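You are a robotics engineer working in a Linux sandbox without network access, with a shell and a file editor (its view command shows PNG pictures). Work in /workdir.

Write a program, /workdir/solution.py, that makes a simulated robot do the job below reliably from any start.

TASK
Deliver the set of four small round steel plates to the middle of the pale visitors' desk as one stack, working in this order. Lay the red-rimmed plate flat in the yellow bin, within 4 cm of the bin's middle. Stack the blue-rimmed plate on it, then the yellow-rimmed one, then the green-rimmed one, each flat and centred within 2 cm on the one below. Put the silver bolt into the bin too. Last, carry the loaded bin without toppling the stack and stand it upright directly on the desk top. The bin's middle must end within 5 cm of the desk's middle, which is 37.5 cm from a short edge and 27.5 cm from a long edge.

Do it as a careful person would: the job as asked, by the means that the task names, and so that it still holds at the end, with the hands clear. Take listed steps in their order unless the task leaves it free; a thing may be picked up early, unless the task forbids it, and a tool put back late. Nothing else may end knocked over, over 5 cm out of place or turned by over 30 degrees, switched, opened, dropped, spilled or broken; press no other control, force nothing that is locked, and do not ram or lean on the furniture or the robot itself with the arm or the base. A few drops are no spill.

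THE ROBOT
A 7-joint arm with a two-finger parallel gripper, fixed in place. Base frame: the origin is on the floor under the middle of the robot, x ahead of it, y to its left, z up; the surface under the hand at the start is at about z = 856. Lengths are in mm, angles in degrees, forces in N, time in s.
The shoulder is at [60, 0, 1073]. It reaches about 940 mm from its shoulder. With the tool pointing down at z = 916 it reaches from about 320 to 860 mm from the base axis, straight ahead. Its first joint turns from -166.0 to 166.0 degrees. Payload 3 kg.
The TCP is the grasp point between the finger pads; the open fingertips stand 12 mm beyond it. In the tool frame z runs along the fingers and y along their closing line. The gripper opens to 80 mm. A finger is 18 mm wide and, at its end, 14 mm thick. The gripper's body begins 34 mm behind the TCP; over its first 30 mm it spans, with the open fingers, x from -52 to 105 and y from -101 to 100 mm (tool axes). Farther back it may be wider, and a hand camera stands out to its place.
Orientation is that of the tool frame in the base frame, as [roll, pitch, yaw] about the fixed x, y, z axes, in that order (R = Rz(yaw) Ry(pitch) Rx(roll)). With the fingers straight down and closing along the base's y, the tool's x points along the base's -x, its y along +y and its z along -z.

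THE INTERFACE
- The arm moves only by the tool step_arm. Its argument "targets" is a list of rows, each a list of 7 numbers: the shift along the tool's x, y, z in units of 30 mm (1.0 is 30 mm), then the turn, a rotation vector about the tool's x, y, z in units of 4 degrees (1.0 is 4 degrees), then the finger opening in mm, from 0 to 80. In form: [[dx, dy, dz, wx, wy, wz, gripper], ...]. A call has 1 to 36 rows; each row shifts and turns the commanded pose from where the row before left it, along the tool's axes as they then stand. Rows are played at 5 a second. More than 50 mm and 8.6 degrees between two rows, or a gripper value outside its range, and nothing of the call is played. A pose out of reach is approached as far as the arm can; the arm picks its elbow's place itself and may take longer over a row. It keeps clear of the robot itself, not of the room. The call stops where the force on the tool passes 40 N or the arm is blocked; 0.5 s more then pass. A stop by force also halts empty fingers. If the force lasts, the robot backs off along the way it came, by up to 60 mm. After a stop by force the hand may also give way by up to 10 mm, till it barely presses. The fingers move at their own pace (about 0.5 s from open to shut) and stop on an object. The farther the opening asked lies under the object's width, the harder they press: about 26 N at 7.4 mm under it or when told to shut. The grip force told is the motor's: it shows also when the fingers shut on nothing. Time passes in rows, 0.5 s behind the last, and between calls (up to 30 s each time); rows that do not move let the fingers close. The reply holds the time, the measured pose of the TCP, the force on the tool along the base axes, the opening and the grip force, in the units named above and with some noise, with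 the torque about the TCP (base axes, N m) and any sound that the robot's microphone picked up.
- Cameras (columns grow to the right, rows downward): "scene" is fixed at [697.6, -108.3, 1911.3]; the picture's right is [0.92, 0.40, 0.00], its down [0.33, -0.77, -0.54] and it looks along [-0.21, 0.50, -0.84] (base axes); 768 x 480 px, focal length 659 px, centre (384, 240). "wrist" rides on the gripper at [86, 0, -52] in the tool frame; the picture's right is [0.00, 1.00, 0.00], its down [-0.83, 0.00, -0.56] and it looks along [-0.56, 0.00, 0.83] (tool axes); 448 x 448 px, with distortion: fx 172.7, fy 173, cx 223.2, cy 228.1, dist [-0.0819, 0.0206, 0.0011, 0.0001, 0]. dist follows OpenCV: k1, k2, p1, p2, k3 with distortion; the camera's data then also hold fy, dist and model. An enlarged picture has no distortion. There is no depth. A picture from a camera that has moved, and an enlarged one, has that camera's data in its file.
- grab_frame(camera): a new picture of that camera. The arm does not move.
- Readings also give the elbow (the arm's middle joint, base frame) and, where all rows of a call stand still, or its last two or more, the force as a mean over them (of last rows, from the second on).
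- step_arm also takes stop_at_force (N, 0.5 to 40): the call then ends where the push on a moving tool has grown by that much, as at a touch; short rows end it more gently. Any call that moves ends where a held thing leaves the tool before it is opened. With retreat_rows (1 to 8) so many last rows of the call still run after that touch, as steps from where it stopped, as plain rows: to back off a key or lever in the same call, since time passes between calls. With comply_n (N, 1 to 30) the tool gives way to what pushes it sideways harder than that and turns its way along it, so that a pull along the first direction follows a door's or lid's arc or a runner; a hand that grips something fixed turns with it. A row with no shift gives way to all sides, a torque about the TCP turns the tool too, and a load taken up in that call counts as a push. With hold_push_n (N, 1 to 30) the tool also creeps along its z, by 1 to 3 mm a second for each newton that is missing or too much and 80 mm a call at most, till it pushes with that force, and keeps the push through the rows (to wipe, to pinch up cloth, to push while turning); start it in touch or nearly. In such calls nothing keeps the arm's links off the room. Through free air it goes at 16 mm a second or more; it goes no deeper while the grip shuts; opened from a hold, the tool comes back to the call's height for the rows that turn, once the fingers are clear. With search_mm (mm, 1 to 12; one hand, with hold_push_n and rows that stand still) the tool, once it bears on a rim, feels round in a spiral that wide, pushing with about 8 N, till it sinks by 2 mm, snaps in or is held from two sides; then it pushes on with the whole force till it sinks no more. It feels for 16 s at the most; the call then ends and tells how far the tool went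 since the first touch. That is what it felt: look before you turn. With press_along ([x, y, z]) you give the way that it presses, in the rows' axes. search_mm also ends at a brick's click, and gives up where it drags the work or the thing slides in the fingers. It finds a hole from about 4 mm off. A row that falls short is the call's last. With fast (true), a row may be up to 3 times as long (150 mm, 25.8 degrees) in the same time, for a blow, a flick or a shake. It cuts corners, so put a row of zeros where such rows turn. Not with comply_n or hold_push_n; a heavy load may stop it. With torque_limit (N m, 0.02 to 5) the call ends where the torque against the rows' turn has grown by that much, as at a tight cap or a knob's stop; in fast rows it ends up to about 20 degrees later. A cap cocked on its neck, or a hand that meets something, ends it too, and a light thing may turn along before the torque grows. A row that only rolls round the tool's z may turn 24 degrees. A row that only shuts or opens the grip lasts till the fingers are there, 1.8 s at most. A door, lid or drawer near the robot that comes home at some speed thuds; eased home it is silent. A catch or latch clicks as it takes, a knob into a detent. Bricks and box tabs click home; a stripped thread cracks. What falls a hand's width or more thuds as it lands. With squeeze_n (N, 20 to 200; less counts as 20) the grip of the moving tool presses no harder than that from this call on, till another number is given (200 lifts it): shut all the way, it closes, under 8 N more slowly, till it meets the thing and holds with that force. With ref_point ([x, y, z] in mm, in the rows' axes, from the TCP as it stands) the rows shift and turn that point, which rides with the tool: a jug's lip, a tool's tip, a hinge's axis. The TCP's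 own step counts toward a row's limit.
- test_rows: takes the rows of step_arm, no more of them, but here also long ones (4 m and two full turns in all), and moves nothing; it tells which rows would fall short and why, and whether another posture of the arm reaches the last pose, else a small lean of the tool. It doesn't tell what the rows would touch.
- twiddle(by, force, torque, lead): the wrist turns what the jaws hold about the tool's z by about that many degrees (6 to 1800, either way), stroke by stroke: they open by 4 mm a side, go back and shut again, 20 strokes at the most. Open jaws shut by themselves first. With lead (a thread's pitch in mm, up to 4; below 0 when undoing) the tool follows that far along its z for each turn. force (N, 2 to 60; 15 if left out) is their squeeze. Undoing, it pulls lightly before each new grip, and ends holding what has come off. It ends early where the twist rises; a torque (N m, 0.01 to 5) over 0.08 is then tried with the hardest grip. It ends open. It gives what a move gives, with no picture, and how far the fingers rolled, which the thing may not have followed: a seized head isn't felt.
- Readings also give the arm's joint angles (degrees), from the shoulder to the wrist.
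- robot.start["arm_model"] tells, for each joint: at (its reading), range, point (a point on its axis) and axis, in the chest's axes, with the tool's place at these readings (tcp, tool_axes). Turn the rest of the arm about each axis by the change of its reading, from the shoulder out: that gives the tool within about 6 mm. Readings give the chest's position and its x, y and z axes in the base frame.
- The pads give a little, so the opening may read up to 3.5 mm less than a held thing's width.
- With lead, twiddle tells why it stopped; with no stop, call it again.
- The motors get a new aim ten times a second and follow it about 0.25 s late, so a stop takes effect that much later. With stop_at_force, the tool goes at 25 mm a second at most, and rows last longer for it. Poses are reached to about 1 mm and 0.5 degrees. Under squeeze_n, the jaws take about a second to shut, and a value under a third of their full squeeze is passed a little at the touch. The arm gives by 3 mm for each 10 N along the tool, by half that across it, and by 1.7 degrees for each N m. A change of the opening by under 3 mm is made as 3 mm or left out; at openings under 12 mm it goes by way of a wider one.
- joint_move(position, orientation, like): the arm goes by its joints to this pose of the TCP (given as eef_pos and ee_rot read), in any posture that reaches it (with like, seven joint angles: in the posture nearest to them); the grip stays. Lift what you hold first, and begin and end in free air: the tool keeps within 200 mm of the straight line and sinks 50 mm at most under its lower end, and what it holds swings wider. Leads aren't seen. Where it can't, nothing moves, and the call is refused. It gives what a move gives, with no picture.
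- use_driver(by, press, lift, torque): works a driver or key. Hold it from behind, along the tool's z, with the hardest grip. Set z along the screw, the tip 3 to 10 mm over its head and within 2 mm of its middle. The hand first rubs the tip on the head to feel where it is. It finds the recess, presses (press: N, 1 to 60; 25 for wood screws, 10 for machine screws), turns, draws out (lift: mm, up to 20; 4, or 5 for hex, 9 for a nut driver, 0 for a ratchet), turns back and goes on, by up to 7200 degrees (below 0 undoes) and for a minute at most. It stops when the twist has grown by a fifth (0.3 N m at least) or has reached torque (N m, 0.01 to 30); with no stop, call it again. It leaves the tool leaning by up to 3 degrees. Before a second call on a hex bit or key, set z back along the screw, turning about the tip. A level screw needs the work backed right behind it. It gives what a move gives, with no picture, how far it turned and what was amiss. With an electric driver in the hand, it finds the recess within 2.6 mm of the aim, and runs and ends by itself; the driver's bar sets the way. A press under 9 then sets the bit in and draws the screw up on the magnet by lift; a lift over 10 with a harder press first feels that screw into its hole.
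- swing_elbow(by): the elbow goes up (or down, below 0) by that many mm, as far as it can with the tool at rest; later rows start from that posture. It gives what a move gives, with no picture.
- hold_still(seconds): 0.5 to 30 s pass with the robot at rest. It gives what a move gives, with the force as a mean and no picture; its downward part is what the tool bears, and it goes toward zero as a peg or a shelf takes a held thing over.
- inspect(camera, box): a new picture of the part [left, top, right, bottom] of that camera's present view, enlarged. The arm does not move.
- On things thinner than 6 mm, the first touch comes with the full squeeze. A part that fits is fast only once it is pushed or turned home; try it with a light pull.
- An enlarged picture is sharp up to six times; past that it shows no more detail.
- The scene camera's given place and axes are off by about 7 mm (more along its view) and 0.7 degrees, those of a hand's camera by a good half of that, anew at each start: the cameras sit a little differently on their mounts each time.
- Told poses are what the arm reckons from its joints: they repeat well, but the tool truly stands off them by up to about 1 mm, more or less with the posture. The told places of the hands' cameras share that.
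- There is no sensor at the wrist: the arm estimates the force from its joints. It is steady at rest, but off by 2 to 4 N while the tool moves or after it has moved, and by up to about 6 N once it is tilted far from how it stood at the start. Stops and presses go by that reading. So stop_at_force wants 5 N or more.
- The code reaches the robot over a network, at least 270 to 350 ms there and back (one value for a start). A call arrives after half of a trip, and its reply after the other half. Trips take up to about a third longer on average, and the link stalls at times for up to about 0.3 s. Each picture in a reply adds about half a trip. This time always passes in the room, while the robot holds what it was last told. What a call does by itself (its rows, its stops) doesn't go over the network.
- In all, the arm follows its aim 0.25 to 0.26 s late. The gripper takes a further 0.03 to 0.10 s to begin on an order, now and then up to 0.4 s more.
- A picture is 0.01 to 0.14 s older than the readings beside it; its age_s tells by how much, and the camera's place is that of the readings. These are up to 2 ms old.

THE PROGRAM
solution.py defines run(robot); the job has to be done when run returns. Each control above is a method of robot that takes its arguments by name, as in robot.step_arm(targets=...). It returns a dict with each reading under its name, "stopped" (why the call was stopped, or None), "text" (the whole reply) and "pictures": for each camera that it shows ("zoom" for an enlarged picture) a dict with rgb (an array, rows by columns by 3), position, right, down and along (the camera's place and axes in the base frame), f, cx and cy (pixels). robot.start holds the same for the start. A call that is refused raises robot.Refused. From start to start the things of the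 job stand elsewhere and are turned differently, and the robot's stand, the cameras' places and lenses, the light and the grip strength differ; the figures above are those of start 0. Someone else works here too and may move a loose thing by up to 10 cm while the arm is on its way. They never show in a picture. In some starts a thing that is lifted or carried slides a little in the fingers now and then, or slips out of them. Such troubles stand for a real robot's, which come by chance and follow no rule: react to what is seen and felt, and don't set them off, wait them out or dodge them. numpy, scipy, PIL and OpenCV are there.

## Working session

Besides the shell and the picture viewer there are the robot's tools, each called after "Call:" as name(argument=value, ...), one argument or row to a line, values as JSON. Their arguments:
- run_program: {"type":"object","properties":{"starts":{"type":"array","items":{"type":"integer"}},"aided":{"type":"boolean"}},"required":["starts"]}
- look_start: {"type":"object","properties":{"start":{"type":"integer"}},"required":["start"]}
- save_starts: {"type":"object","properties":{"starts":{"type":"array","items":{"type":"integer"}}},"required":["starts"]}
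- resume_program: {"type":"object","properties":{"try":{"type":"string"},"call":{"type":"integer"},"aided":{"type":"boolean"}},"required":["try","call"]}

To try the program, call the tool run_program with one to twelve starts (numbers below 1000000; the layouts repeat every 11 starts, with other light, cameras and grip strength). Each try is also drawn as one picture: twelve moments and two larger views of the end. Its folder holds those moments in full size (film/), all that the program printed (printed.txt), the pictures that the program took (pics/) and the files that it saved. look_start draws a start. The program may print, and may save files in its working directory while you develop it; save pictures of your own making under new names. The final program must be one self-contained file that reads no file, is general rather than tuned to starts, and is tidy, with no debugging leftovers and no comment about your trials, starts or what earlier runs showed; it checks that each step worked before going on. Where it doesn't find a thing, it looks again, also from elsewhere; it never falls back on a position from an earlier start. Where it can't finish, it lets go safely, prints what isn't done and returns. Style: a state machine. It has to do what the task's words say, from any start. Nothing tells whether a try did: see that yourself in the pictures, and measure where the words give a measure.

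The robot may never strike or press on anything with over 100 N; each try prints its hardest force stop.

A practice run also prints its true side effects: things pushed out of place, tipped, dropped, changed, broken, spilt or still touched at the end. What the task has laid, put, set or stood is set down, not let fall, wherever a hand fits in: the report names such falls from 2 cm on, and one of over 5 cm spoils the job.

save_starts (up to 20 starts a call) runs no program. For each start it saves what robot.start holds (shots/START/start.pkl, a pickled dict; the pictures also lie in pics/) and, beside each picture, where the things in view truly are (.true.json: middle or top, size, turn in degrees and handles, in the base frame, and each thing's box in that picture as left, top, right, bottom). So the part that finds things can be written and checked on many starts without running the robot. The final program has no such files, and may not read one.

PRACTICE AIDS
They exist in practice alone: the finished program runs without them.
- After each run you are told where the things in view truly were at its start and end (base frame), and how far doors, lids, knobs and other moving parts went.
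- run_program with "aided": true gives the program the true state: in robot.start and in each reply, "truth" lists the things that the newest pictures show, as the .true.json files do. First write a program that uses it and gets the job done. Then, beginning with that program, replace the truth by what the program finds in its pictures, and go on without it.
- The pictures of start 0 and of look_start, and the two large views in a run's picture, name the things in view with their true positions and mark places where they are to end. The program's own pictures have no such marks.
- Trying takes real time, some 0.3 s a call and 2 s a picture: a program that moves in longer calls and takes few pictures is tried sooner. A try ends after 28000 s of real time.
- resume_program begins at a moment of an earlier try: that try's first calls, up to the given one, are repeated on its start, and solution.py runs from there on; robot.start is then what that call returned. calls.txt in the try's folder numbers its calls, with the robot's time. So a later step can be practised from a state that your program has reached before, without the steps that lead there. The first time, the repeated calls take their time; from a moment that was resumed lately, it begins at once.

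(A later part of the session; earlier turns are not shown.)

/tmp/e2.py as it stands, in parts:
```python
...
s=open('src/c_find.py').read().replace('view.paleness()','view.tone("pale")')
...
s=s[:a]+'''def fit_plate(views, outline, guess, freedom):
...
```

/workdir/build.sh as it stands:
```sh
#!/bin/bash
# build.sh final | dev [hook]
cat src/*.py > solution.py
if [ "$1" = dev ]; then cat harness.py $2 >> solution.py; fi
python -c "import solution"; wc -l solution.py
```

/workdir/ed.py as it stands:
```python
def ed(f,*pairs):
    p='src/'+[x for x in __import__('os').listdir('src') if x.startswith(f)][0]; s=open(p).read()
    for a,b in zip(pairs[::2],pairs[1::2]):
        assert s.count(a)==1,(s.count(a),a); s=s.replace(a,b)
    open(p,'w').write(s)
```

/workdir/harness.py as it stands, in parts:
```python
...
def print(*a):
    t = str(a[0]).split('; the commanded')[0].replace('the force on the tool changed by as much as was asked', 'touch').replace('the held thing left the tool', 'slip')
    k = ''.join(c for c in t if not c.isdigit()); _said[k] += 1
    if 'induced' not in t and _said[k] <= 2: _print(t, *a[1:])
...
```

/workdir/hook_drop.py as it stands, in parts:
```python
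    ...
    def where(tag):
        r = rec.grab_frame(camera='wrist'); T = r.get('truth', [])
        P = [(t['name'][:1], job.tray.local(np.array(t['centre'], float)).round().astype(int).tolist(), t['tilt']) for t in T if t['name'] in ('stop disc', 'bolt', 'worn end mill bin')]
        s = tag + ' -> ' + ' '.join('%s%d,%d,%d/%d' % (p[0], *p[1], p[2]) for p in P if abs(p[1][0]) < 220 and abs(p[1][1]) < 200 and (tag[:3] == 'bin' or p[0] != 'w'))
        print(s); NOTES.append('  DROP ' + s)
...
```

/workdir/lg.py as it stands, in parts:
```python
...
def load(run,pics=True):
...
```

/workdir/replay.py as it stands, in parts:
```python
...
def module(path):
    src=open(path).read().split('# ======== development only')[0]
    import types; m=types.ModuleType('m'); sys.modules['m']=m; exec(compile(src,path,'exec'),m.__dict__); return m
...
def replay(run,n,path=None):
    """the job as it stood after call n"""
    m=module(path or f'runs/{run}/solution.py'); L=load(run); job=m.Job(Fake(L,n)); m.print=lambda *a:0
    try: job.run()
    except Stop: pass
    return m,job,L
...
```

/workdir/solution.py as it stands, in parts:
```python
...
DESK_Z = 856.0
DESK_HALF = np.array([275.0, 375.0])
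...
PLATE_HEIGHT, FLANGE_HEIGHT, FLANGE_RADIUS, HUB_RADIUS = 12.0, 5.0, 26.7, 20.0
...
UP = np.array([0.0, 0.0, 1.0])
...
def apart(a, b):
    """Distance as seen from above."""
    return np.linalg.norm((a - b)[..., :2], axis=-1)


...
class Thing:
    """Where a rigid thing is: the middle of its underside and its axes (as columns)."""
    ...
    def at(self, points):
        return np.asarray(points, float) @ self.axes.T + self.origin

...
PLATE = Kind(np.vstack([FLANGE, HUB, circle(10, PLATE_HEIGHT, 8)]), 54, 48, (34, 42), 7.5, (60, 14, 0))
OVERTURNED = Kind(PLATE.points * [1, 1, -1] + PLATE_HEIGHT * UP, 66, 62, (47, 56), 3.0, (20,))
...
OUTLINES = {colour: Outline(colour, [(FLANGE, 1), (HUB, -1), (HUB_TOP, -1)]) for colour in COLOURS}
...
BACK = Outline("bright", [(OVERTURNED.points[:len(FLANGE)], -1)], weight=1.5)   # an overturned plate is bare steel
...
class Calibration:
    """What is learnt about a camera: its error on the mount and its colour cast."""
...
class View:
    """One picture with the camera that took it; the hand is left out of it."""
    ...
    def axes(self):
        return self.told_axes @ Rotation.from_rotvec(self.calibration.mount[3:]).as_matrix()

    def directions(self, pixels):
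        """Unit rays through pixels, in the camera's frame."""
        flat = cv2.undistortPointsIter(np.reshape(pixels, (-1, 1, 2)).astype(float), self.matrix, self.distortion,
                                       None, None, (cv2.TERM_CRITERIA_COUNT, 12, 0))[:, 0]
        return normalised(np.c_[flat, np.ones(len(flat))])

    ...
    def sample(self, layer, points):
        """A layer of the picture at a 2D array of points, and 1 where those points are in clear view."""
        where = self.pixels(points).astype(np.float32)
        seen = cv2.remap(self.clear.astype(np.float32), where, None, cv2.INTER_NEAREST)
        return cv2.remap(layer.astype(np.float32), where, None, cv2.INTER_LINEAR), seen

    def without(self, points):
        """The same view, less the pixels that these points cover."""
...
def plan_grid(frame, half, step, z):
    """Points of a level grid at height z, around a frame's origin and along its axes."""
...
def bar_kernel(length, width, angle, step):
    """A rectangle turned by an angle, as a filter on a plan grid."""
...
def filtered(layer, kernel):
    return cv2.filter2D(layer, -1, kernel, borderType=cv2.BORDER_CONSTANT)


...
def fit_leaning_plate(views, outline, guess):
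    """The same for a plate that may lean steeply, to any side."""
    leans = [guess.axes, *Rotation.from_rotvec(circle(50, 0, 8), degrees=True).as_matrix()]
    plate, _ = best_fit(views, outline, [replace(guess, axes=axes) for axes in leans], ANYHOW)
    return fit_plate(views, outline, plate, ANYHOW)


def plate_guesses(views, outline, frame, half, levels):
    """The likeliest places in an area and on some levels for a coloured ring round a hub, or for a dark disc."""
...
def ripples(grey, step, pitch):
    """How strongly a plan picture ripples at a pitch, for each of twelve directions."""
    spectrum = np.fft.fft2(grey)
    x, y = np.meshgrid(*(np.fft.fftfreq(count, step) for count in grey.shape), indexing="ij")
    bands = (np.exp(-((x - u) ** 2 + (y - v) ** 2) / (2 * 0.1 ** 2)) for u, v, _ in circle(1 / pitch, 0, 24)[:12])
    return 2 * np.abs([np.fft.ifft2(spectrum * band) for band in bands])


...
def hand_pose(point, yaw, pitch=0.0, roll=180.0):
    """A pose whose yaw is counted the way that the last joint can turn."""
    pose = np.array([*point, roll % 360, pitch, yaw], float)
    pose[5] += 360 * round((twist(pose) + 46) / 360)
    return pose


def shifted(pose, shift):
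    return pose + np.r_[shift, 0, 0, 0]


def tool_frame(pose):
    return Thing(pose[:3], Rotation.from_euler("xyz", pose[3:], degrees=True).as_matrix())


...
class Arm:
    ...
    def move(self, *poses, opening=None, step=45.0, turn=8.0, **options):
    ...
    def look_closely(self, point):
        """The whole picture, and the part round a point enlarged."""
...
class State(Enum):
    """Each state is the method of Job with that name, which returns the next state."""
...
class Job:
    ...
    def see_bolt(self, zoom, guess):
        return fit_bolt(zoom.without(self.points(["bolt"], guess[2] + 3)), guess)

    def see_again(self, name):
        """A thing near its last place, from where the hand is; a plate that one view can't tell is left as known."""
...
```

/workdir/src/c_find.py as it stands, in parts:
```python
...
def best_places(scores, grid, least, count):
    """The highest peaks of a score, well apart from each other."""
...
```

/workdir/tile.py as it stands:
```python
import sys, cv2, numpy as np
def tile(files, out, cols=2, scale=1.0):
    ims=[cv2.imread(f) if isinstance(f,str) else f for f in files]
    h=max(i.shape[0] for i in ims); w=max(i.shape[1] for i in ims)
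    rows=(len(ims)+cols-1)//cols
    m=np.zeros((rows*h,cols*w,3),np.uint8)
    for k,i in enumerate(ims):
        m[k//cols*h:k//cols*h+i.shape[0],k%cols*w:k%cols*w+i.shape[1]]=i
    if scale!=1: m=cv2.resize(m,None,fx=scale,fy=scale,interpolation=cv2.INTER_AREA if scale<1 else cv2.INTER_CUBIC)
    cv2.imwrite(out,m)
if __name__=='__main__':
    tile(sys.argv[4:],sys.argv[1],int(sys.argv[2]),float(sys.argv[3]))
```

View /tmp/t.png

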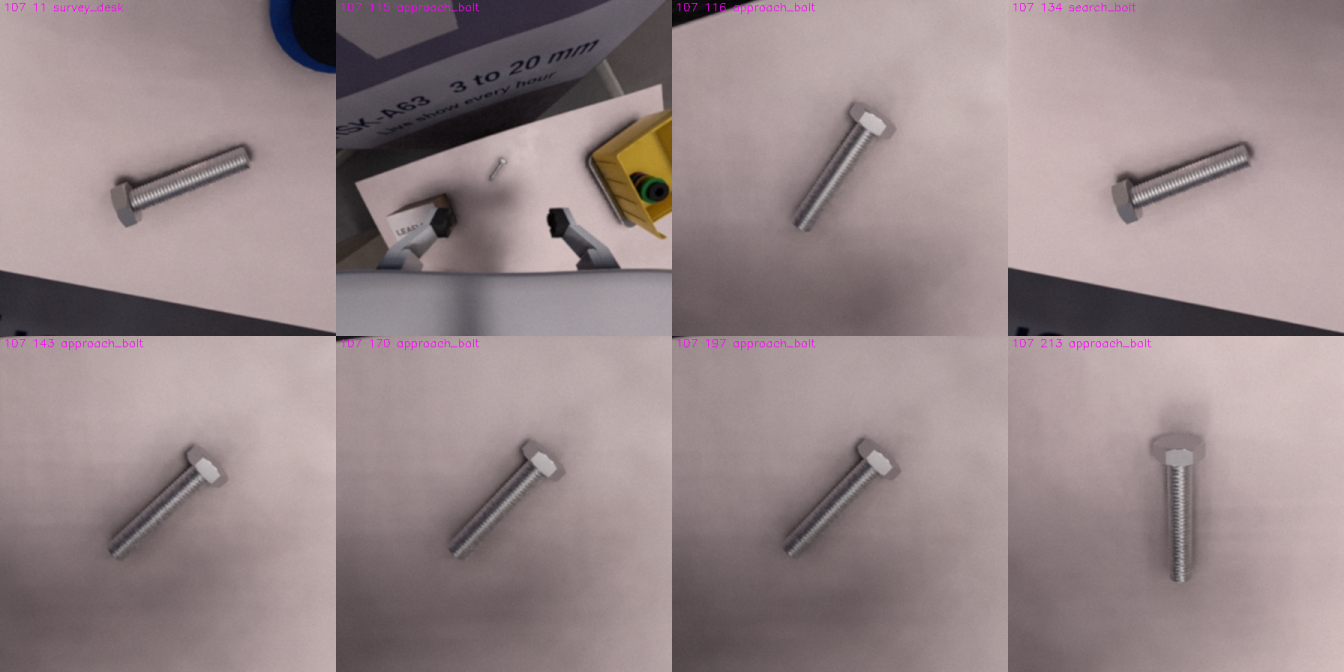

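```bash
cd /workdir; cat > /tmp/bolt_set.py <<'EOF'
import sys; sys.path.insert(0,'/workdir')
import glob, pickle, numpy as np, replay as R
from lg import load
m=R.module('solution.py')
S=[]
for d in sorted(glob.glob('runs/03[1-8]_*')+glob.glob('runs/040_*')):
    run=d[5:]
    try: L=load(run)
    except Exception as e: print(run,e); continue
    for i,(t,k,r) in enumerate(L):
        if t.startswith('inspect:') and (t.endswith('bolt') or t.endswith('survey_desk')):
            c=r['pictures']['zoom']; B=[x for x in r.get('truth',[]) if x['name']=='bolt']
            rr=[x[2] for x in L[:i+1] if 'eef_pos' in x[2]][-1]
            S.append((run,i,t,c,B[0] if B else None,rr['eef_pos'],rr['ee_rot'],rr['finger_gap']))
print(len(S)); pickle.dump(S,open('/tmp/bolts.pkl','wb'))
print(S[0][4])
EOF
python /tmp/bolt_set.py
```

```text
596
{'name': 'bolt', 'centre': [417.0, 525.0, 865.0], 'size': [58.0, 20.0, 17.0], 'yaw': 79.0, 'tilt': 0, 'foot_top_z': [856.0, 873.0]}
```

```bash
cd /workdir; cat > /tmp/bolt_ev.py <<'EOF'
import sys; sys.path.insert(0,'/workdir')
import pickle, numpy as np, cv2, replay as R
m=R.module('solution.py')
S=pickle.load(open('/tmp/bolts.pkl','rb'))
part=int(sys.argv[1]); out=[]
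for k,(run,i,t,c,B,pos,rot,gap) in enumerate(S):
    if k%2!=part: continue
    view=m.View(c,m.Calibration(),m.tool_frame(m.hand_pose(pos,rot[2],rot[1],rot[0])),gap)
    z=856 if B is None else B['foot_top_z'][0]
    ray=np.array(c['along']); P=np.array(c['position'])
    d=view.directions(np.array([[224,224.]]))@view.axes.T; guess=P+d[0]*(z+9-P[2])/d[0,2]; guess[2]=z
    step=0.4
    grid=m.plan_grid(m.Thing(guess,np.eye(3)),(63.8,63.8),step,guess[2]+9)
    br=np.log(view.picture['rgb'].mean(2)+25); grey,seen=view.sample(br,grid); grey-=cv2.GaussianBlur(grey,(0,0),3)
    ripple=np.max(m.ripples(grey,step,1.5)-1.3*m.ripples(grey,step,3),0)*cv2.erode(seen,np.ones((7,7)))
    out.append((run,i,t,B,guess,ripple[::2,::2].astype(np.float16),seen[::2,::2]>0))
pickle.dump(out,open(f'/tmp/rip{part}.pkl','wb'))
EOF
(python /tmp/bolt_ev.py 0 & python /tmp/bolt_ev.py 1; wait)
cat > /tmp/bolt_sc.py <<'EOF'
import sys; sys.path.insert(0,'/workdir')
import pickle, numpy as np, cv2, replay as R
m=R.module('solution.py')
O=pickle.load(open('/tmp/rip0.pkl','rb'))+pickle.load(open('/tmp/rip1.pkl','rb'))
K=[(3*m.bar_kernel(50,10,a,.8).__array__(),m.bar_kernel(62,22,a,.8)) for a in range(0,180,6)]
KK=[]
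for b,a in K:
    p=(a.shape[0]-b.shape[0])//2; KK.append(((np.pad(b,p)-a)/(2*b.sum()/3)).astype(np.float32))
def ev(name,f):
    pos,neg=[],[]
    for run,i,t,B,guess,rip,seen in O:
        th=f(rip.astype(np.float32),seen).astype(np.float32)
        sc=np.max([m.filtered(th,k) for k in KK],0)
        g=m.plan_grid(m.Thing(guess,np.eye(3)),(63.8,63.8),.4,0)[::2,::2]
        d=np.full(sc.shape,999.) if B is None else m.apart(g,np.array(B['centre']))
        if B is not None and m.apart(guess,np.array(B['centre']))<25: pos.append((sc[d<14].max(),run,i,t[8:]))
        neg.append((np.where(d>45,sc,0).max(),run,i,t[8:]))
    pos.sort(); neg.sort(reverse=True)
    print(name,len(pos),'pos',[(round(float(p[0]),2),p[1][1:3]+'_'+p[1][9:],p[2],p[3][:3]) for p in pos[:22]]); print('   neg',[(round(float(p[0]),2),p[1][1:3]+'_'+p[1][9:],p[2]) for p in neg[:6]])
ev('now',lambda r,s:np.clip((r-.004)/.008,0,1))
ev('low',lambda r,s:np.clip((r-.002)/.004,0,1))
def rel(r,s):
    n=np.median(r[s]) if s.any() else 0
    return np.clip((r-n-.0015)/.004,0,1)
ev('rel',rel)
print(np.percentile([np.median(o[5][o[6]].astype(float)) for o in O],[0,5,50,95,100]))
EOF
python /tmp/bolt_sc.py
```

```text
now 298 pos [(0.28, '40_107', 116, 'app'), (0.34, '40_107', 143, 'app'), (0.34, '40_107', 170, 'app'), (0.42, '40_107', 197, 'app'), (0.5, '36_31', 194, 'sea'), (0.54, '40_107', 122, 'sea'), (0.55, '34_38', 93, 'app'), (0.56, '36_26', 358, 'sea'), (0.56, '31_38', 11, 'sur'), (0.56, '36_30', 324, 'app'), (0.57, '40_107', 176, 'sea'), (0.57, '34_38', 11, 'sur'), (0.57, '33_38', 11, 'sur'), (0.57, '40_107', 179, 'sea'), (0.58, '31_38', 93, 'app'), (0.58, '33_38', 93, 'app'), (0.58, '40_107', 149, 'sea'), (0.59, '40_107', 152, 'sea'), (0.6, '36_31', 176, 'sea'), (0.61, '37_30', 271, 'app'), (0.61, '40_107',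 213, 'app'), (0.61, '36_23', 302, 'sea')]
   neg [(0.32, '36_23', 341), (0.26, '36_23', 305), (0.25, '36_23', 308), (0.25, '32_53', 97), (0.24, '31_34', 201), (0.23, '32_52', 217)]
low 298 pos [(0.42, '40_107', 116, 'app'), (0.5, '36_23', 302, 'sea'), (0.51, '40_107', 170, 'app'), (0.52, '36_23', 338, 'sea'), (0.54, '40_107', 143, 'app'), (0.55, '36_31', 194, 'sea'), (0.6, '40_107', 197, 'app'), (0.6, '40_107', 122, 'sea'), (0.62, '36_26', 358, 'sea'), (0.62, '36_31', 176, 'sea'), (0.63, '36_23', 367, 'ins'), (0.63, '34_38', 93, 'app'), (0.64, '40_107', 149, 'sea'), (0.64, '32_45', 165, 'ins'), (0.64, '36_23', 359, 'sea'), (0.65, '36_23', 323, 'sea'), (0.65, '36_30', 324, 'app'), (0.65, '34_38', 11, 'sur'), (0.66, '35_63', 11, 'sur'), (0.66, '40_107', 176, 'sea'), (0.66, '38_36', 367, 'ins'), (0.66, '31_38', 11, 'sur')]
   neg [(0.38, '36_23', 305), (0.38, '36_23', 341), (0.37, '36_23', 344), (0.36, '31_39', 121), (0.36, '36_23', 308), (0.35, '36_30', 353)]
rel 298 pos [(0.41, '40_107', 116, 'app'), (0.5, '40_107', 170, 'app'), (0.53, '40_107', 143, 'app'), (0.56, '36_31', 194, 'sea'), (0.58, '40_107', 197, 'app'), (0.59, '36_23', 302, 'sea'), (0.6, '36_23', 338, 'sea'), (0.6, '40_107', 122, 'sea'), (0.62, '36_26', 358, 'sea'), (0.64, '40_107', 149, 'sea'), (0.64, '36_31', 176, 'sea'), (0.64, '34_38', 93, 'app'), (0.65, '36_30', 324, 'app'), (0.66, '40_107', 176, 'sea'), (0.66, '35_63', 11, 'sur'), (0.66, '32_45', 165, 'ins'), (0.66, '34_38', 11, 'sur'), (0.67, '31_38', 11, 'sur'), (0.67, '36_23', 359, 'sea'), (0.67, '37_30', 271, 'app'), (0.67, '36_23', 323, 'sea'), (0.67, '33_38', 11, 'sur')]
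   neg [(0.38, '36_23', 341), (0.37, '36_23', 305), (0.35, '36_23', 344), (0.34, '31_34', 201), (0.34, '31_39', 121), (0.34, '36_23', 308)]
[0. 0. 0. 0. 0.]
```

```bash
cd /workdir; python - <<'EOF'
from ed import ed
ed('a',
'''    stages: tuple        # heights that the hand comes down to, each after a new look
''','''    stages: tuple        # heights over the grip at which the hand stops for a new look
''',
"7.5, (60, 14, 0))", "7.5, (70, 14))",
"(47, 56), 3.0, (20,))", "(47, 56), 3.0, (70,))",
"(5, 13), 3.0, (20,))", "(5, 13), 3.0, (100,))")
ed('c', "- 0.004) / 0.008, 0, 1)", "- 0.003) / 0.006, 0, 1)")
ed('d', '''    def look_closely(self, point):
''', '''    def look_closely(self, point, radius=70):
''', "np.clip(70 * whole.focal", "np.clip(radius * whole.focal")
ed('e',
"MOST_VISITS = 30 ", "MOST_VISITS = 45 ",
'''            return self.see_bolt(self.arm.look_closely(thing.origin)[1], thing.origin)
''','''            return self.see_bolt(self.arm.look_closely(thing.at(9 * UP), radius=50)[1], thing.origin)
''',
'''        for height in kind.stages:
            seen = self.see_again(self.name)
''','''        for height in kind.stages:
            self.arm.move(shifted(self.aim, height * UP), opening=kind.opening, step=height / 3 + 12)
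            seen = self.see_again(self.name)
''',
'''            if height:
                self.arm.move(shifted(self.aim, height * UP), opening=kind.opening, step=height / 2 + 10)
        return State.GRIP
''','''        self.arm.move(shifted(self.aim, 14 * UP), step=17)
        return State.GRIP
''',
'''        for kind, outline in ((PLATE, OUTLINES[self.name]), (OVERTURNED, BACK)):
            guesses = plate_guesses(views, outline, self.desk, DESK_HALF - 20, DESK_Z + PLATE_HEIGHT * np.arange(6))
''','''        uncluttered, levels = [view.without(self.clutter) for view in views], DESK_Z + PLATE_HEIGHT * np.arange(6)
        for kind, outline in ((PLATE, OUTLINES[self.name]), (OVERTURNED, BACK)):
            guesses = plate_guesses(uncluttered, outline, self.desk, DESK_HALF - 20, levels)
''')
EOF
./build.sh dev; cat > /tmp/g.py <<'EOF'
import sys; sys.path.insert(0,'/workdir')
import numpy as np, replay as R, time, json, glob, cv2
m,job,L=R.replay('040_start111',17)
m2=R.module('solution.py')
print(len(job.clutter))
def V(n):
    j=json.load(open(f'runs/039_start111/pics/{n:03d}_wrist.json')); j={k:(np.array(v) if isinstance(v,list) else v) for k,v in j.items()}
    j['rgb']=cv2.imread(f'runs/039_start111/pics/{n:03d}_wrist.png')[...,::-1].copy()
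    r,d,a=j['right'],j['down'],j['along']; z=-.56*d+.83*a; x=-.83*d-.56*a
    ax=np.array([x,r,z]).T; tool=m2.Thing(j['position']-ax@[86,0,-52],ax)
    return m2.View(j,job.arm.calibration,tool,80)
N=sorted(int(f.split('/')[-1][:3]) for f in glob.glob('runs/039_start111/pics/???_wrist.png')); print([n for n in N if 78<n<178])
for ns in ([n for n in N if 82<=n<=92],[n for n in N if 104<=n<=113],[n for n in N if 146<=n<=154]):
    views=[V(n) for n in ns]; t=time.time(); un=[v.without(job.clutter) for v in views]; print(ns,round(time.time()-t,2))
    for o in (m2.OUTLINES['red'],m2.BACK):
        for name,vs in (('all',views),('unc',un)):
            G=m2.plate_guesses(vs,o,job.desk,m2.DESK_HALF-20,856+12*np.arange(6))
            print('  ',o.colour,name,[(g.origin.round().tolist(),m2.fit_leaning_plate(views,o,g)[1]) for g in G])
EOF
python /tmp/g.py
```

```text
1509 solution.py
8936
[84, 87, 91, 95, 98, 102, 106, 108, 110, 113, 115, 118, 123, 127, 130, 133, 137, 140, 143, 147, 150, 153, 157, 160, 163, 167, 170, 173, 177]
[84, 87, 91] 0.11
   red all [([290.0, 742.0, 916.0], 82.0), ([303.0, 706.0, 904.0], 61.0), ([263.0, 698.0, 916.0], 54.0)]
   red unc []
   bright all [([229.0, 721.0, 904.0], 48.0), ([560.0, 411.0, 856.0], 25.5), ([152.0, 684.0, 904.0], 43.5)]
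   bright unc [([560.0, 411.0, 856.0], 25.5), ([275.0, 435.0, 856.0], 106.5), ([529.0, 416.0, 880.0], 21.0)]
[106, 108, 110, 113] 0.16
   red all [([294.0, 733.0, 880.0], 77.0), ([319.0, 696.0, 880.0], 32.0), ([285.0, 684.0, 880.0], 22.0)]
   red unc []
   bright all [([535.0, 699.0, 856.0], 79.5), ([450.0, 89.0, 856.0], 39.0), ([794.0, 425.0, 916.0], 66.0)]
   bright unc [([450.0, 89.0, 856.0], 39.0), ([794.0, 425.0, 916.0], 66.0), ([547.0, 420.0, 868.0], 27.0)]
[147, 150, 153] 0.11
   red all [([282.0, 740.0, 868.0], 79.0), ([311.0, 690.0, 916.0], 63.0), ([265.0, 712.0, 904.0], 64.0)]
   red unc []
   bright all [([279.0, 436.0, 856.0], 133.5), ([201.0, 579.0, 892.0], 22.5), ([188.0, 608.0, 868.0], 43.5)]
   bright unc [([279.0, 436.0, 856.0], 133.5), ([371.0, 791.0, 892.0], 42.0), ([473.0, 731.0, 880.0], 82.5)]
```

```bash
cd /workdir; python - <<'EOF'
from ed import ed
ed('c', "best_places(scores, grids, 0.12, 3)", "best_places(scores, grids, 0.12, 4)")
EOF
./build.sh dev
```

```text
1509 solution.py
```

Call:
run_program(
  starts=[107,38,66,67,68,69,70,72,73,75,76],
  aided=true,
)

```text
start 107: the program ran to its end; ended at 269 s after 150 calls; force stops 0; side effects: none; picture: runs/041_start107/film.png
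truly, at the start (base frame, mm): stop disc middle [515.0, 320.0, 862.0], turned -85.0 degrees; mill bin top [756.0, 253.0, 879.0], turned -45.0 degrees; stop disc middle [611.0, 561.0, 862.0], turned -145.0 degrees; stop disc middle [401.0, 248.0, 862.0], turned -24.0 degrees; stop disc middle [580.0, 172.0, 862.0], turned -78.0 degrees; bolt middle [707.0, 567.0, 865.0], turned 153.0 degrees; worn end mill bin middle [756.0, 253.0, 910.0], turned -45.0 degrees; visitor counter top [536.0, 448.0, 856.0], turned -64.0 degrees
truly, at the end (base frame, mm): stop disc middle [511.0, 447.0, 866.0], turned -91.0 degrees; mill bin top [539.0, 451.0, 860.0], turned -50.0 degrees; stop disc middle [511.0, 448.0, 878.0], turned -169.0 degrees; stop disc middle [511.0, 449.0, 890.0], turned -29.0 degrees; stop disc middle [510.0, 449.0, 902.0], turned -133.0 degrees; bolt middle [516.0, 388.0, 869.0], turned 128.0 degrees; worn end mill bin middle [539.0, 451.0, 891.0], turned -50.0 degrees; visitor counter top [536.0, 448.0, 856.0], turned -64.0 degrees; potted plant middle [329.0, 516.0, 933.0], turned -45.0 degrees; bowl of dried flowers middle [372.0, 653.0, 911.0], turned -45.0 degrees; leaflet box middle [575.0, 710.0, 886.0], turned -64.0 degrees; bench scale middle [743.0, 240.0, 865.0], turned -45.0 degrees; bench scale tare button middle [721.0, 140.0, 875.0], slid to -0.0 (shut 0.0, open 2.0)
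truly, parts that move: bench scale tare button slides from 0 (shut) to 2 (open) mm: 0.2 at the start, -0 to 2 on the way, -0 at the end
Done: the loaded bin stands at the desk's middle.
266 s _red _blu _yel _gre _bol _bol

start 38: the program ran to its end; ended at 234 s after 135 calls; force stops 0; side effects: none; picture: runs/041_start38/film.png
truly, at the start (base frame, mm): stop disc middle [404.0, 520.0, 862.0], turned -50.0 degrees; mill bin top [669.0, 269.0, 879.0], turned -45.0 degrees; stop disc middle [427.0, 340.0, 862.0], turned -24.0 degrees; stop disc middle [470.0, 196.0, 862.0], turned 34.0 degrees; stop disc middle [447.0, 30.0, 862.0], turned 128.0 degrees; bolt middle [561.0, 545.0, 865.0], turned -177.0 degrees; worn end mill bin middle [669.0, 269.0, 910.0], turned -45.0 degrees; visitor counter top [501.0, 413.0, 856.0], turned -64.0 degrees
truly, at the end (base frame, mm): stop disc middle [477.0, 411.0, 866.0], turned -70.0 degrees; stop disc middle [477.0, 411.0, 878.0], turned -25.0 degrees; stop disc middle [477.0, 412.0, 890.0], turned 29.0 degrees; stop disc middle [477.0, 412.0, 902.0], turned 126.0 degrees; bolt middle [479.0, 359.0, 869.0], turned 131.0 degrees; worn end mill bin middle [503.0, 415.0, 891.0], turned -47.0 degrees; potted plant middle [242.0, 531.0, 933.0], turned -45.0 degrees; bench scale middle [656.0, 256.0, 865.0], turned -45.0 degrees; bench scale tare button middle [634.0, 157.0, 875.0], slid to -0.0 (shut 0.0, open 2.0); leaflet box middle [540.0, 674.0, 886.0], turned -64.0 degrees; bowl of dried flowers middle [285.0, 669.0, 911.0], turned -45.0 degrees
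truly, parts that move: bench scale tare button slides from 0 (shut) to 2 (open) mm: 0.2 at the start, -0 to 2 on the way, -0 at the end
Done: the loaded bin stands at the desk's middle.
231 s _red _blu _yel _gre _bol

start 66: the program ran to its end; ended at 235 s after 131 calls; force stops 0; side effects: none; picture: runs/041_start66/film.png
truly, at the start (base frame, mm): stop disc middle [349.0, 530.0, 862.0], turned -151.0 degrees; mill bin top [709.0, 371.0, 879.0], turned -45.0 degrees; stop disc middle [515.0, 582.0, 862.0], turned -4.0 degrees; stop disc middle [413.0, 246.0, 862.0], turned -5.0 degrees; stop disc middle [496.0, 282.0, 862.0], turned 147.0 degrees; bolt middle [431.0, 438.0, 865.0], turned 142.0 degrees; worn end mill bin middle [709.0, 371.0, 910.0], turned -45.0 degrees; visitor counter top [537.0, 519.0, 856.0], turned -64.0 degrees
truly, at the end (base frame, mm): stop disc middle [513.0, 517.0, 866.0], turned 179.0 degrees; mill bin top [540.0, 521.0, 860.0], turned -45.0 degrees; stop disc middle [512.0, 517.0, 878.0], turned -4.0 degrees; stop disc middle [512.0, 517.0, 890.0], turned -4.0 degrees; stop disc middle [513.0, 515.0, 902.0], turned 128.0 degrees; bolt middle [519.0, 458.0, 869.0], turned 134.0 degrees; worn end mill bin middle [540.0, 521.0, 891.0], turned -45.0 degrees; visitor counter top [537.0, 519.0, 856.0], turned -64.0 degrees; potted plant middle [282.0, 633.0, 933.0], turned -45.0 degrees; bench scale middle [696.0, 358.0, 865.0], turned -45.0 degrees; leaflet box middle [575.0, 780.0, 886.0], turned -64.0 degrees; bench scale tare button middle [674.0, 258.0, 875.0], slid to -0.0 (shut 0.0, open 2.0); bowl of dried flowers middle [325.0, 771.0, 911.0], turned -45.0 degrees
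truly, parts that move: bench scale tare button slides from 0 (shut) to 2 (open) mm: 0.2 at the start, -0 to 2 on the way, -0 at the end
Done: the loaded bin stands at the desk's middle.
232 s _red _blu _yel _gre _bol

start 67: the program ran to its end; ended at 291 s after 166 calls; force stops 0; side effects: none; picture: runs/041_start67/film.png
truly, at the start (base frame, mm): stop disc middle [292.0, 520.0, 862.0], turned 52.0 degrees; mill bin top [668.0, 340.0, 879.0], turned -45.0 degrees; stop disc middle [553.0, 414.0, 862.0], turned 119.0 degrees; stop disc middle [371.0, 226.0, 862.0], turned -158.0 degrees; stop disc middle [453.0, 97.0, 862.0], turned 23.0 degrees; bolt middle [693.0, 614.0, 865.0], turned -90.0 degrees; worn end mill bin middle [669.0, 340.0, 910.0], turned -45.0 degrees; visitor counter top [501.0, 484.0, 856.0], turned -64.0 degrees
truly, at the end (base frame, mm): stop disc middle [477.0, 482.0, 866.0], turned 53.0 degrees; mill bin top [505.0, 486.0, 860.0], turned -45.0 degrees; stop disc middle [476.0, 482.0, 878.0], turned 112.0 degrees; stop disc middle [476.0, 482.0, 890.0], turned -158.0 degrees; stop disc middle [474.0, 483.0, 902.0], turned 22.0 degrees; bolt middle [485.0, 425.0, 869.0], turned -46.0 degrees; worn end mill bin middle [505.0, 486.0, 891.0], turned -45.0 degrees; visitor counter top [501.0, 484.0, 856.0], turned -64.0 degrees; potted plant middle [241.0, 603.0, 933.0], turned -45.0 degrees; bench scale middle [655.0, 327.0, 865.0], turned -45.0 degrees; bench scale tare button middle [633.0, 228.0, 875.0], slid to -0.0 (shut 0.0, open 2.0); leaflet box middle [540.0, 745.0, 886.0], turned -64.0 degrees; bowl of dried flowers middle [285.0, 740.0, 911.0], turned -45.0 degrees
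truly, parts that move: bench scale tare button slides from 0 (shut) to 2 (open) mm: 0.2 at the start, -0 to 2 on the way, -0 at the end
Done: the loaded bin stands at the desk's middle.
289 s _red _red _blu _yel _gre _bol _bol

start 68: the program ran to its end; ended at 334 s after 187 calls; force stops 0; side effects: none; picture: runs/041_start68/film.png
truly, at the start (base frame, mm): stop disc middle [584.0, 437.0, 862.0], turned -76.0 degrees; mill bin top [723.0, 285.0, 879.0], turned -45.0 degrees; stop disc middle [501.0, 321.0, 862.0], turned -58.0 degrees; stop disc middle [436.0, 175.0, 862.0], turned -40.0 degrees; stop disc middle [402.0, 262.0, 862.0], turned 9.0 degrees; bolt middle [657.0, 529.0, 865.0], turned 106.0 degrees; worn end mill bin middle [724.0, 286.0, 910.0], turned -45.0 degrees; visitor counter top [501.0, 484.0, 856.0], turned -64.0 degrees; potted plant middle [296.0, 548.0, 933.0], turned -45.0 degrees; bowl of dried flowers middle [340.0, 685.0, 911.0], turned -45.0 degrees
truly, at the end (base frame, mm): stop disc middle [478.0, 487.0, 866.0], turned -133.0 degrees; mill bin top [505.0, 488.0, 860.0], turned -50.0 degrees; stop disc middle [479.0, 488.0, 878.0], turned -63.0 degrees; stop disc middle [479.0, 488.0, 890.0], turned -45.0 degrees; stop disc middle [479.0, 488.0, 902.0], turned 4.0 degrees; bolt middle [484.0, 429.0, 869.0], turned 129.0 degrees; worn end mill bin middle [505.0, 488.0, 891.0], turned -50.0 degrees; visitor counter top [501.0, 484.0, 856.0], turned -64.0 degrees; potted plant middle [296.0, 548.0, 933.0], turned -45.0 degrees; bowl of dried flowers middle [340.0, 685.0, 911.0], turned -45.0 degrees; leaflet box middle [540.0, 745.0, 886.0], turned -64.0 degrees; bench scale middle [710.0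, 273.0, 865.0], turned -45.0 degrees; bench scale tare button middle [689.0, 173.0, 875.0], slid to -0.0 (shut 0.0, open 2.0)
truly, parts that move: bench scale tare button slides from 0 (shut) to 2 (open) mm: 0.2 at the start, -0 to 2 on the way, -0 at the end
carry (red): stopped in row 18: slip
Done: the loaded bin stands at the desk's middle.
330 s ?red _red _blu _yel _gre _bol _bol

start 69: the program ran to its end; ended at 259 s after 146 calls; force stops 0; side effects: none; picture: runs/041_start69/film.png
truly, at the start (base frame, mm): stop disc middle [391.0, 353.0, 862.0], turned -22.0 degrees; mill bin top [750.0, 329.0, 879.0], turned -45.0 degrees; stop disc middle [482.0, 589.0, 862.0], turned 117.0 degrees; stop disc middle [499.0, 419.0, 862.0], turned -17.0 degrees; stop disc middle [464.0, 173.0, 862.0], turned -36.0 degrees; bolt middle [605.0, 419.0, 865.0], turned -131.0 degrees; worn end mill bin middle [751.0, 329.0, 910.0], turned -45.0 degrees; visitor counter top [537.0, 519.0, 856.0], turned -64.0 degrees
truly, at the end (base frame, mm): stop disc middle [513.0, 520.0, 866.0], turned -27.0 degrees; mill bin top [542.0, 523.0, 860.0], turned -50.0 degrees; stop disc middle [514.0, 520.0, 878.0], turned 108.0 degrees; stop disc middle [514.0, 519.0, 890.0], turned -27.0 degrees; stop disc middle [515.0, 517.0, 902.0], turned -39.0 degrees; bolt middle [520.0, 459.0, 869.0], turned -51.0 degrees; worn end mill bin middle [542.0, 523.0, 891.0], turned -50.0 degrees; potted plant middle [323.0, 592.0, 933.0], turned -45.0 degrees; bowl of dried flowers middle [367.0, 729.0, 911.0], turned -45.0 degrees; leaflet box middle [575.0, 780.0, 886.0], turned -64.0 degrees; bench scale middle [737.0, 316.0, 865.0], turned -45.0 degrees
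truly, parts that move: bench scale tare button slides from 0 (shut) to 2 (open) mm: 0.2 at the start, 0 to 2 on the way, -0 at the end
Done: the loaded bin stands at the desk's middle.
255 s _red _blu _yel _gre _bol _bol

start 70: the program ran to its end; ended at 371 s after 212 calls; force stops 0; side effects: none; picture: runs/041_start70/film.png
truly, at the start (base frame, mm): stop disc middle [535.0, 456.0, 862.0], turned -110.0 degrees; mill bin top [669.0, 294.0, 879.0], turned -45.0 degrees; stop disc middle [470.0, 333.0, 862.0], turned 100.0 degrees; stop disc middle [351.0, 348.0, 862.0], turned 3.0 degrees; stop disc middle [470.0, 172.0, 862.0], turned -94.0 degrees; bolt middle [684.0, 489.0, 865.0], turned 77.0 degrees; worn end mill bin middle [669.0, 295.0, 910.0], turned -45.0 degrees; visitor counter top [501.0, 484.0, 856.0], turned -64.0 degrees
truly, at the end (base frame, mm): stop disc middle [479.0, 478.0, 866.0], turned -112.0 degrees; mill bin top [505.0, 487.0, 860.0], turned -45.0 degrees; stop disc middle [479.0, 478.0, 878.0], turned 102.0 degrees; stop disc middle [477.0, 477.0, 890.0], turned 7.0 degrees; stop disc middle [477.0, 477.0, 902.0], turned -97.0 degrees; bolt middle [488.0, 418.0, 869.0], turned 134.0 degrees; worn end mill bin middle [505.0, 487.0, 891.0], turned -45.0 degrees; potted plant middle [242.0, 556.0, 933.0], turned -45.0 degrees; bowl of dried flowers middle [286.0, 694.0, 911.0], turned -45.0 degrees; bench scale middle [656.0, 281.0, 865.0], turned -45.0 degrees; leaflet box middle [540.0, 745.0, 886.0], turned -64.0 degrees
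truly, parts that move: bench scale tare button slides from 0 (shut) to 2 (open) mm: 0.2 at the start, -0 to 2 on the way, -0 at the end
carry (blue): stopped in row 6: slip
carry (bolt): stopped in row 5: slip
Done: the loaded bin stands at the desk's middle.
368 s _red ?blu _blu _yel _gre _bol ?bol _bol

start 72: the program ran to its end; ended at 255 s after 147 calls; force stops 0; side effects: none; picture: runs/041_start72/film.png
truly, at the start (base frame, mm): stop disc middle [270.0, 317.0, 862.0], turned -131.0 degrees; mill bin top [631.0, 256.0, 879.0], turned -45.0 degrees; stop disc middle [404.0, 612.0, 862.0], turned -63.0 degrees; stop disc middle [423.0, 91.0, 862.0], turned -69.0 degrees; stop disc middle [387.0, 288.0, 862.0], turned -44.0 degrees; bolt middle [692.0, 531.0, 865.0], turned -115.0 degrees; worn end mill bin middle [631.0, 256.0, 910.0], turned -45.0 degrees; visitor counter top [466.0, 448.0, 856.0], turned -64.0 degrees; potted plant middle [204.0, 518.0, 933.0], turned -45.0 degrees; bowl of dried flowers middle [248.0, 655.0, 911.0], turned -45.0 degrees
truly, at the end (base frame, mm): stop disc middle [443.0, 445.0, 866.0], turned -141.0 degrees; mill bin top [470.0, 451.0, 860.0], turned -45.0 degrees; stop disc middle [442.0, 445.0, 878.0], turned -123.0 degrees; stop disc middle [442.0, 446.0, 890.0], turned -68.0 degrees; stop disc middle [442.0, 446.0, 902.0], turned -44.0 degrees; bolt middle [448.0, 385.0, 869.0], turned -46.0 degrees; worn end mill bin middle [470.0, 451.0, 891.0], turned -45.0 degrees; visitor counter top [466.0, 448.0, 856.0], turned -64.0 degrees; potted plant middle [204.0, 518.0, 933.0], turned -45.0 degrees; bowl of dried flowers middle [248.0, 655.0, 911.0], turned -45.0 degrees; bench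 scale middle [618.0, 243.0, 865.0], turned -45.0 degrees; leaflet box middle [505.0, 709.0, 886.0], turned -64.0 degrees; bench scale tare button middle [596.0, 144.0, 875.0], slid to -0.0 (shut 0.0, open 2.0)
truly, parts that move: bench scale tare button slides from 0 (shut) to 2 (open) mm: 0.2 at the start, -0 to 2 on the way, -0 at the end
Done: the loaded bin stands at the desk's middle.
252 s _red _blu _yel _gre _bol _bol

start 73: the program ran to its end; ended at 236 s after 137 calls; force stops 0; side effects: none; picture: runs/041_start73/film.png
truly, at the start (base frame, mm): stop disc middle [411.0, 418.0, 862.0], turned 141.0 degrees; mill bin top [659.0, 285.0, 879.0], turned -45.0 degrees; stop disc middle [501.0, 534.0, 862.0], turned 56.0 degrees; stop disc middle [414.0, 266.0, 862.0], turned 27.0 degrees; stop disc middle [484.0, 181.0, 862.0], turned -127.0 degrees; bolt middle [483.0, 403.0, 865.0], turned -141.0 degrees; worn end mill bin middle [659.0, 285.0, 910.0], turned -45.0 degrees; visitor counter top [501.0, 484.0, 856.0], turned -64.0 degrees; potted plant middle [232.0, 547.0, 933.0], turned -45.0 degrees; bowl of dried flowers middle [276.0, 684.0, 911.0], turned -45.0 degrees
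truly, at the end (base frame, mm): stop disc middle [479.0, 482.0, 866.0], turned 142.0 degrees; mill bin top [506.0, 487.0, 860.0], turned -45.0 degrees; stop disc middle [479.0, 481.0, 878.0], turned 14.0 degrees; stop disc middle [479.0, 480.0, 890.0], turned 23.0 degrees; stop disc middle [478.0, 480.0, 902.0], turned -177.0 degrees; bolt middle [483.0, 423.0, 869.0], turned 135.0 degrees; worn end mill bin middle [506.0, 487.0, 891.0], turned -45.0 degrees; visitor counter top [501.0, 484.0, 856.0], turned -64.0 degrees; potted plant middle [232.0, 547.0, 933.0], turned -45.0 degrees; bowl of dried flowers middle [276.0, 684.0, 911.0], turned -45.0 degrees; bench scale middle [646.0, 272.0, 865.0], turned -45.0 degrees; leaflet box middle [540.0, 745.0, 886.0], turned -64.0 degrees; bench scale tare button middle [624.0, 172.0, 875.0], slid to -0.0 (shut 0.0, open 2.0)
truly, parts that move: bench scale tare button slides from 0 (shut) to 2 (open) mm: 0.2 at the start, 0 to 2 on the way, -0 at the end
Done: the loaded bin stands at the desk's middle.
233 s _red _blu _yel _gre _bol

start 75: the program ran to its end; ended at 496 s after 272 calls; force stops 0; side effects: none; picture: runs/041_start75/film.png
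truly, at the start (base frame, mm): stop disc middle [582.0, 564.0, 862.0], turned -107.0 degrees; mill bin top [728.0, 352.0, 879.0], turned -45.0 degrees; stop disc middle [436.0, 518.0, 862.0], turned 132.0 degrees; stop disc middle [420.0, 222.0, 862.0], turned -63.0 degrees; stop disc middle [396.0, 338.0, 862.0], turned 72.0 degrees; bolt middle [514.0, 616.0, 865.0], turned 105.0 degrees; worn end mill bin middle [728.0, 352.0, 910.0], turned -45.0 degrees; visitor counter top [501.0, 554.0, 856.0], turned -64.0 degrees; potted plant middle [301.0, 614.0, 933.0], turned -45.0 degrees
truly, at the end (base frame, mm): stop disc middle [477.0, 555.0, 866.0], turned -163.0 degrees; mill bin top [505.0, 557.0, 860.0], turned -50.0 degrees; stop disc middle [476.0, 554.0, 878.0], turned 125.0 degrees; stop disc middle [476.0, 554.0, 890.0], turned -72.0 degrees; stop disc middle [475.0, 555.0, 902.0], turned 63.0 degrees; bolt middle [476.0, 498.0, 869.0], turned 128.0 degrees; worn end mill bin middle [505.0, 557.0, 891.0], turned -50.0 degrees; visitor counter top [501.0, 554.0, 856.0], turned -64.0 degrees; potted plant middle [301.0, 614.0, 933.0], turned -45.0 degrees; bowl of dried flowers middle [344.0, 752.0, 911.0], turned -45.0 degrees; leaflet box middle [540.0, 815.0, 886.0], turned -64.0 degrees; bench scale middle [715.0, 339.0, 865.0], turned -45.0 degrees; bench scale tare button middle [693.0, 239.0, 875.0], slid to -0.0 (shut 0.0, open 2.0)
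truly, parts that move: bench scale tare button slides from 0 (shut) to 2 (open) mm: 0.2 at the start, -0 to 2 on the way, -0 at the end
carry (red): stopped in row 21: slip
carry (red): stopped in row 7: slip
carry (blue): stopped in row 6: slip
Done: the loaded bin stands at the desk's middle.
492 s ?red ?red _red turn_overred ?red _red ?blu _blu _yel _gre _bol

start 76: the program ran to its end; ended at 321 s after 183 calls; force stops 0; side effects: none; picture: runs/041_start76/film.png
truly, at the start (base frame, mm): stop disc middle [356.0, 632.0, 862.0], turned 59.0 degrees; mill bin top [672.0, 337.0, 879.0], turned -45.0 degrees; stop disc middle [479.0, 391.0, 862.0], turned -97.0 degrees; stop disc middle [407.0, 175.0, 862.0], turned 128.0 degrees; stop disc middle [509.0, 198.0, 862.0], turned -51.0 degrees; bolt middle [417.0, 525.0, 865.0], turned 79.0 degrees; worn end mill bin middle [672.0, 337.0, 910.0], turned -45.0 degrees; visitor counter top [501.0, 484.0, 856.0], turned -64.0 degrees; bench scale tare button middle [637.0, 224.0, 875.0], slid to 0.2 (shut 0.0, open 2.0); bench scale middle [659.0, 324.0, 865.0], turned -45.0 degrees
truly, at the end (base frame, mm): stop disc middle [477.0, 481.0, 866.0], turned 58.0 degrees; mill bin top [504.0, 486.0, 860.0], turned -46.0 degrees; stop disc middle [479.0, 478.0, 878.0], turned -98.0 degrees; stop disc middle [478.0, 478.0, 890.0], turned 75.0 degrees; stop disc middle [477.0, 478.0, 902.0], turned -22.0 degrees; bolt middle [489.0, 420.0, 869.0], turned 133.0 degrees; worn end mill bin middle [504.0, 486.0, 891.0], turned -46.0 degrees; visitor counter top [501.0, 484.0, 856.0], turned -64.0 degrees; potted plant middle [245.0, 600.0, 933.0], turned -45.0 degrees; bench scale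 middle [659.0, 324.0, 865.0], turned -45.0 degrees; leaflet box middle [540.0, 745.0, 886.0], turned -64.0 degrees; bench scale tare button middle [637.0, 224.0, 875.0], slid to -0.0 (shut 0.0, open 2.0); bowl of dried flowers middle [289.0, 737.0, 911.0], turned -45.0 degrees
truly, parts that move: bench scale tare button slides from 0 (shut) to 2 (open) mm: 0.2 at the start, -0 to 2 on the way, -0 at the end
carry (yellow): stopped in row 8: slip
Done: the loaded bin stands at the desk's middle.
317 s _red _red _blu ?yel _yel _gre _bol
```

```bash
cd /workdir && cat build.sh && ./build.sh final && wc -l solution.py && awk 'length>120' solution.py | head; grep -n -i "truth\|pickle\|open(\|\.save\|imwrite" solution.py; python3 -c "import ast;ast.parse(open('solution.py').read());print('ok')"
```

```text
#!/bin/bash
# build.sh final | dev [hook]
cat src/*.py > solution.py
if [ "$1" = dev ]; then cat harness.py $2 >> solution.py; fi
python -c "import solution"; wc -l solution.py
1461 solution.py
1461 solution.py
ok
```

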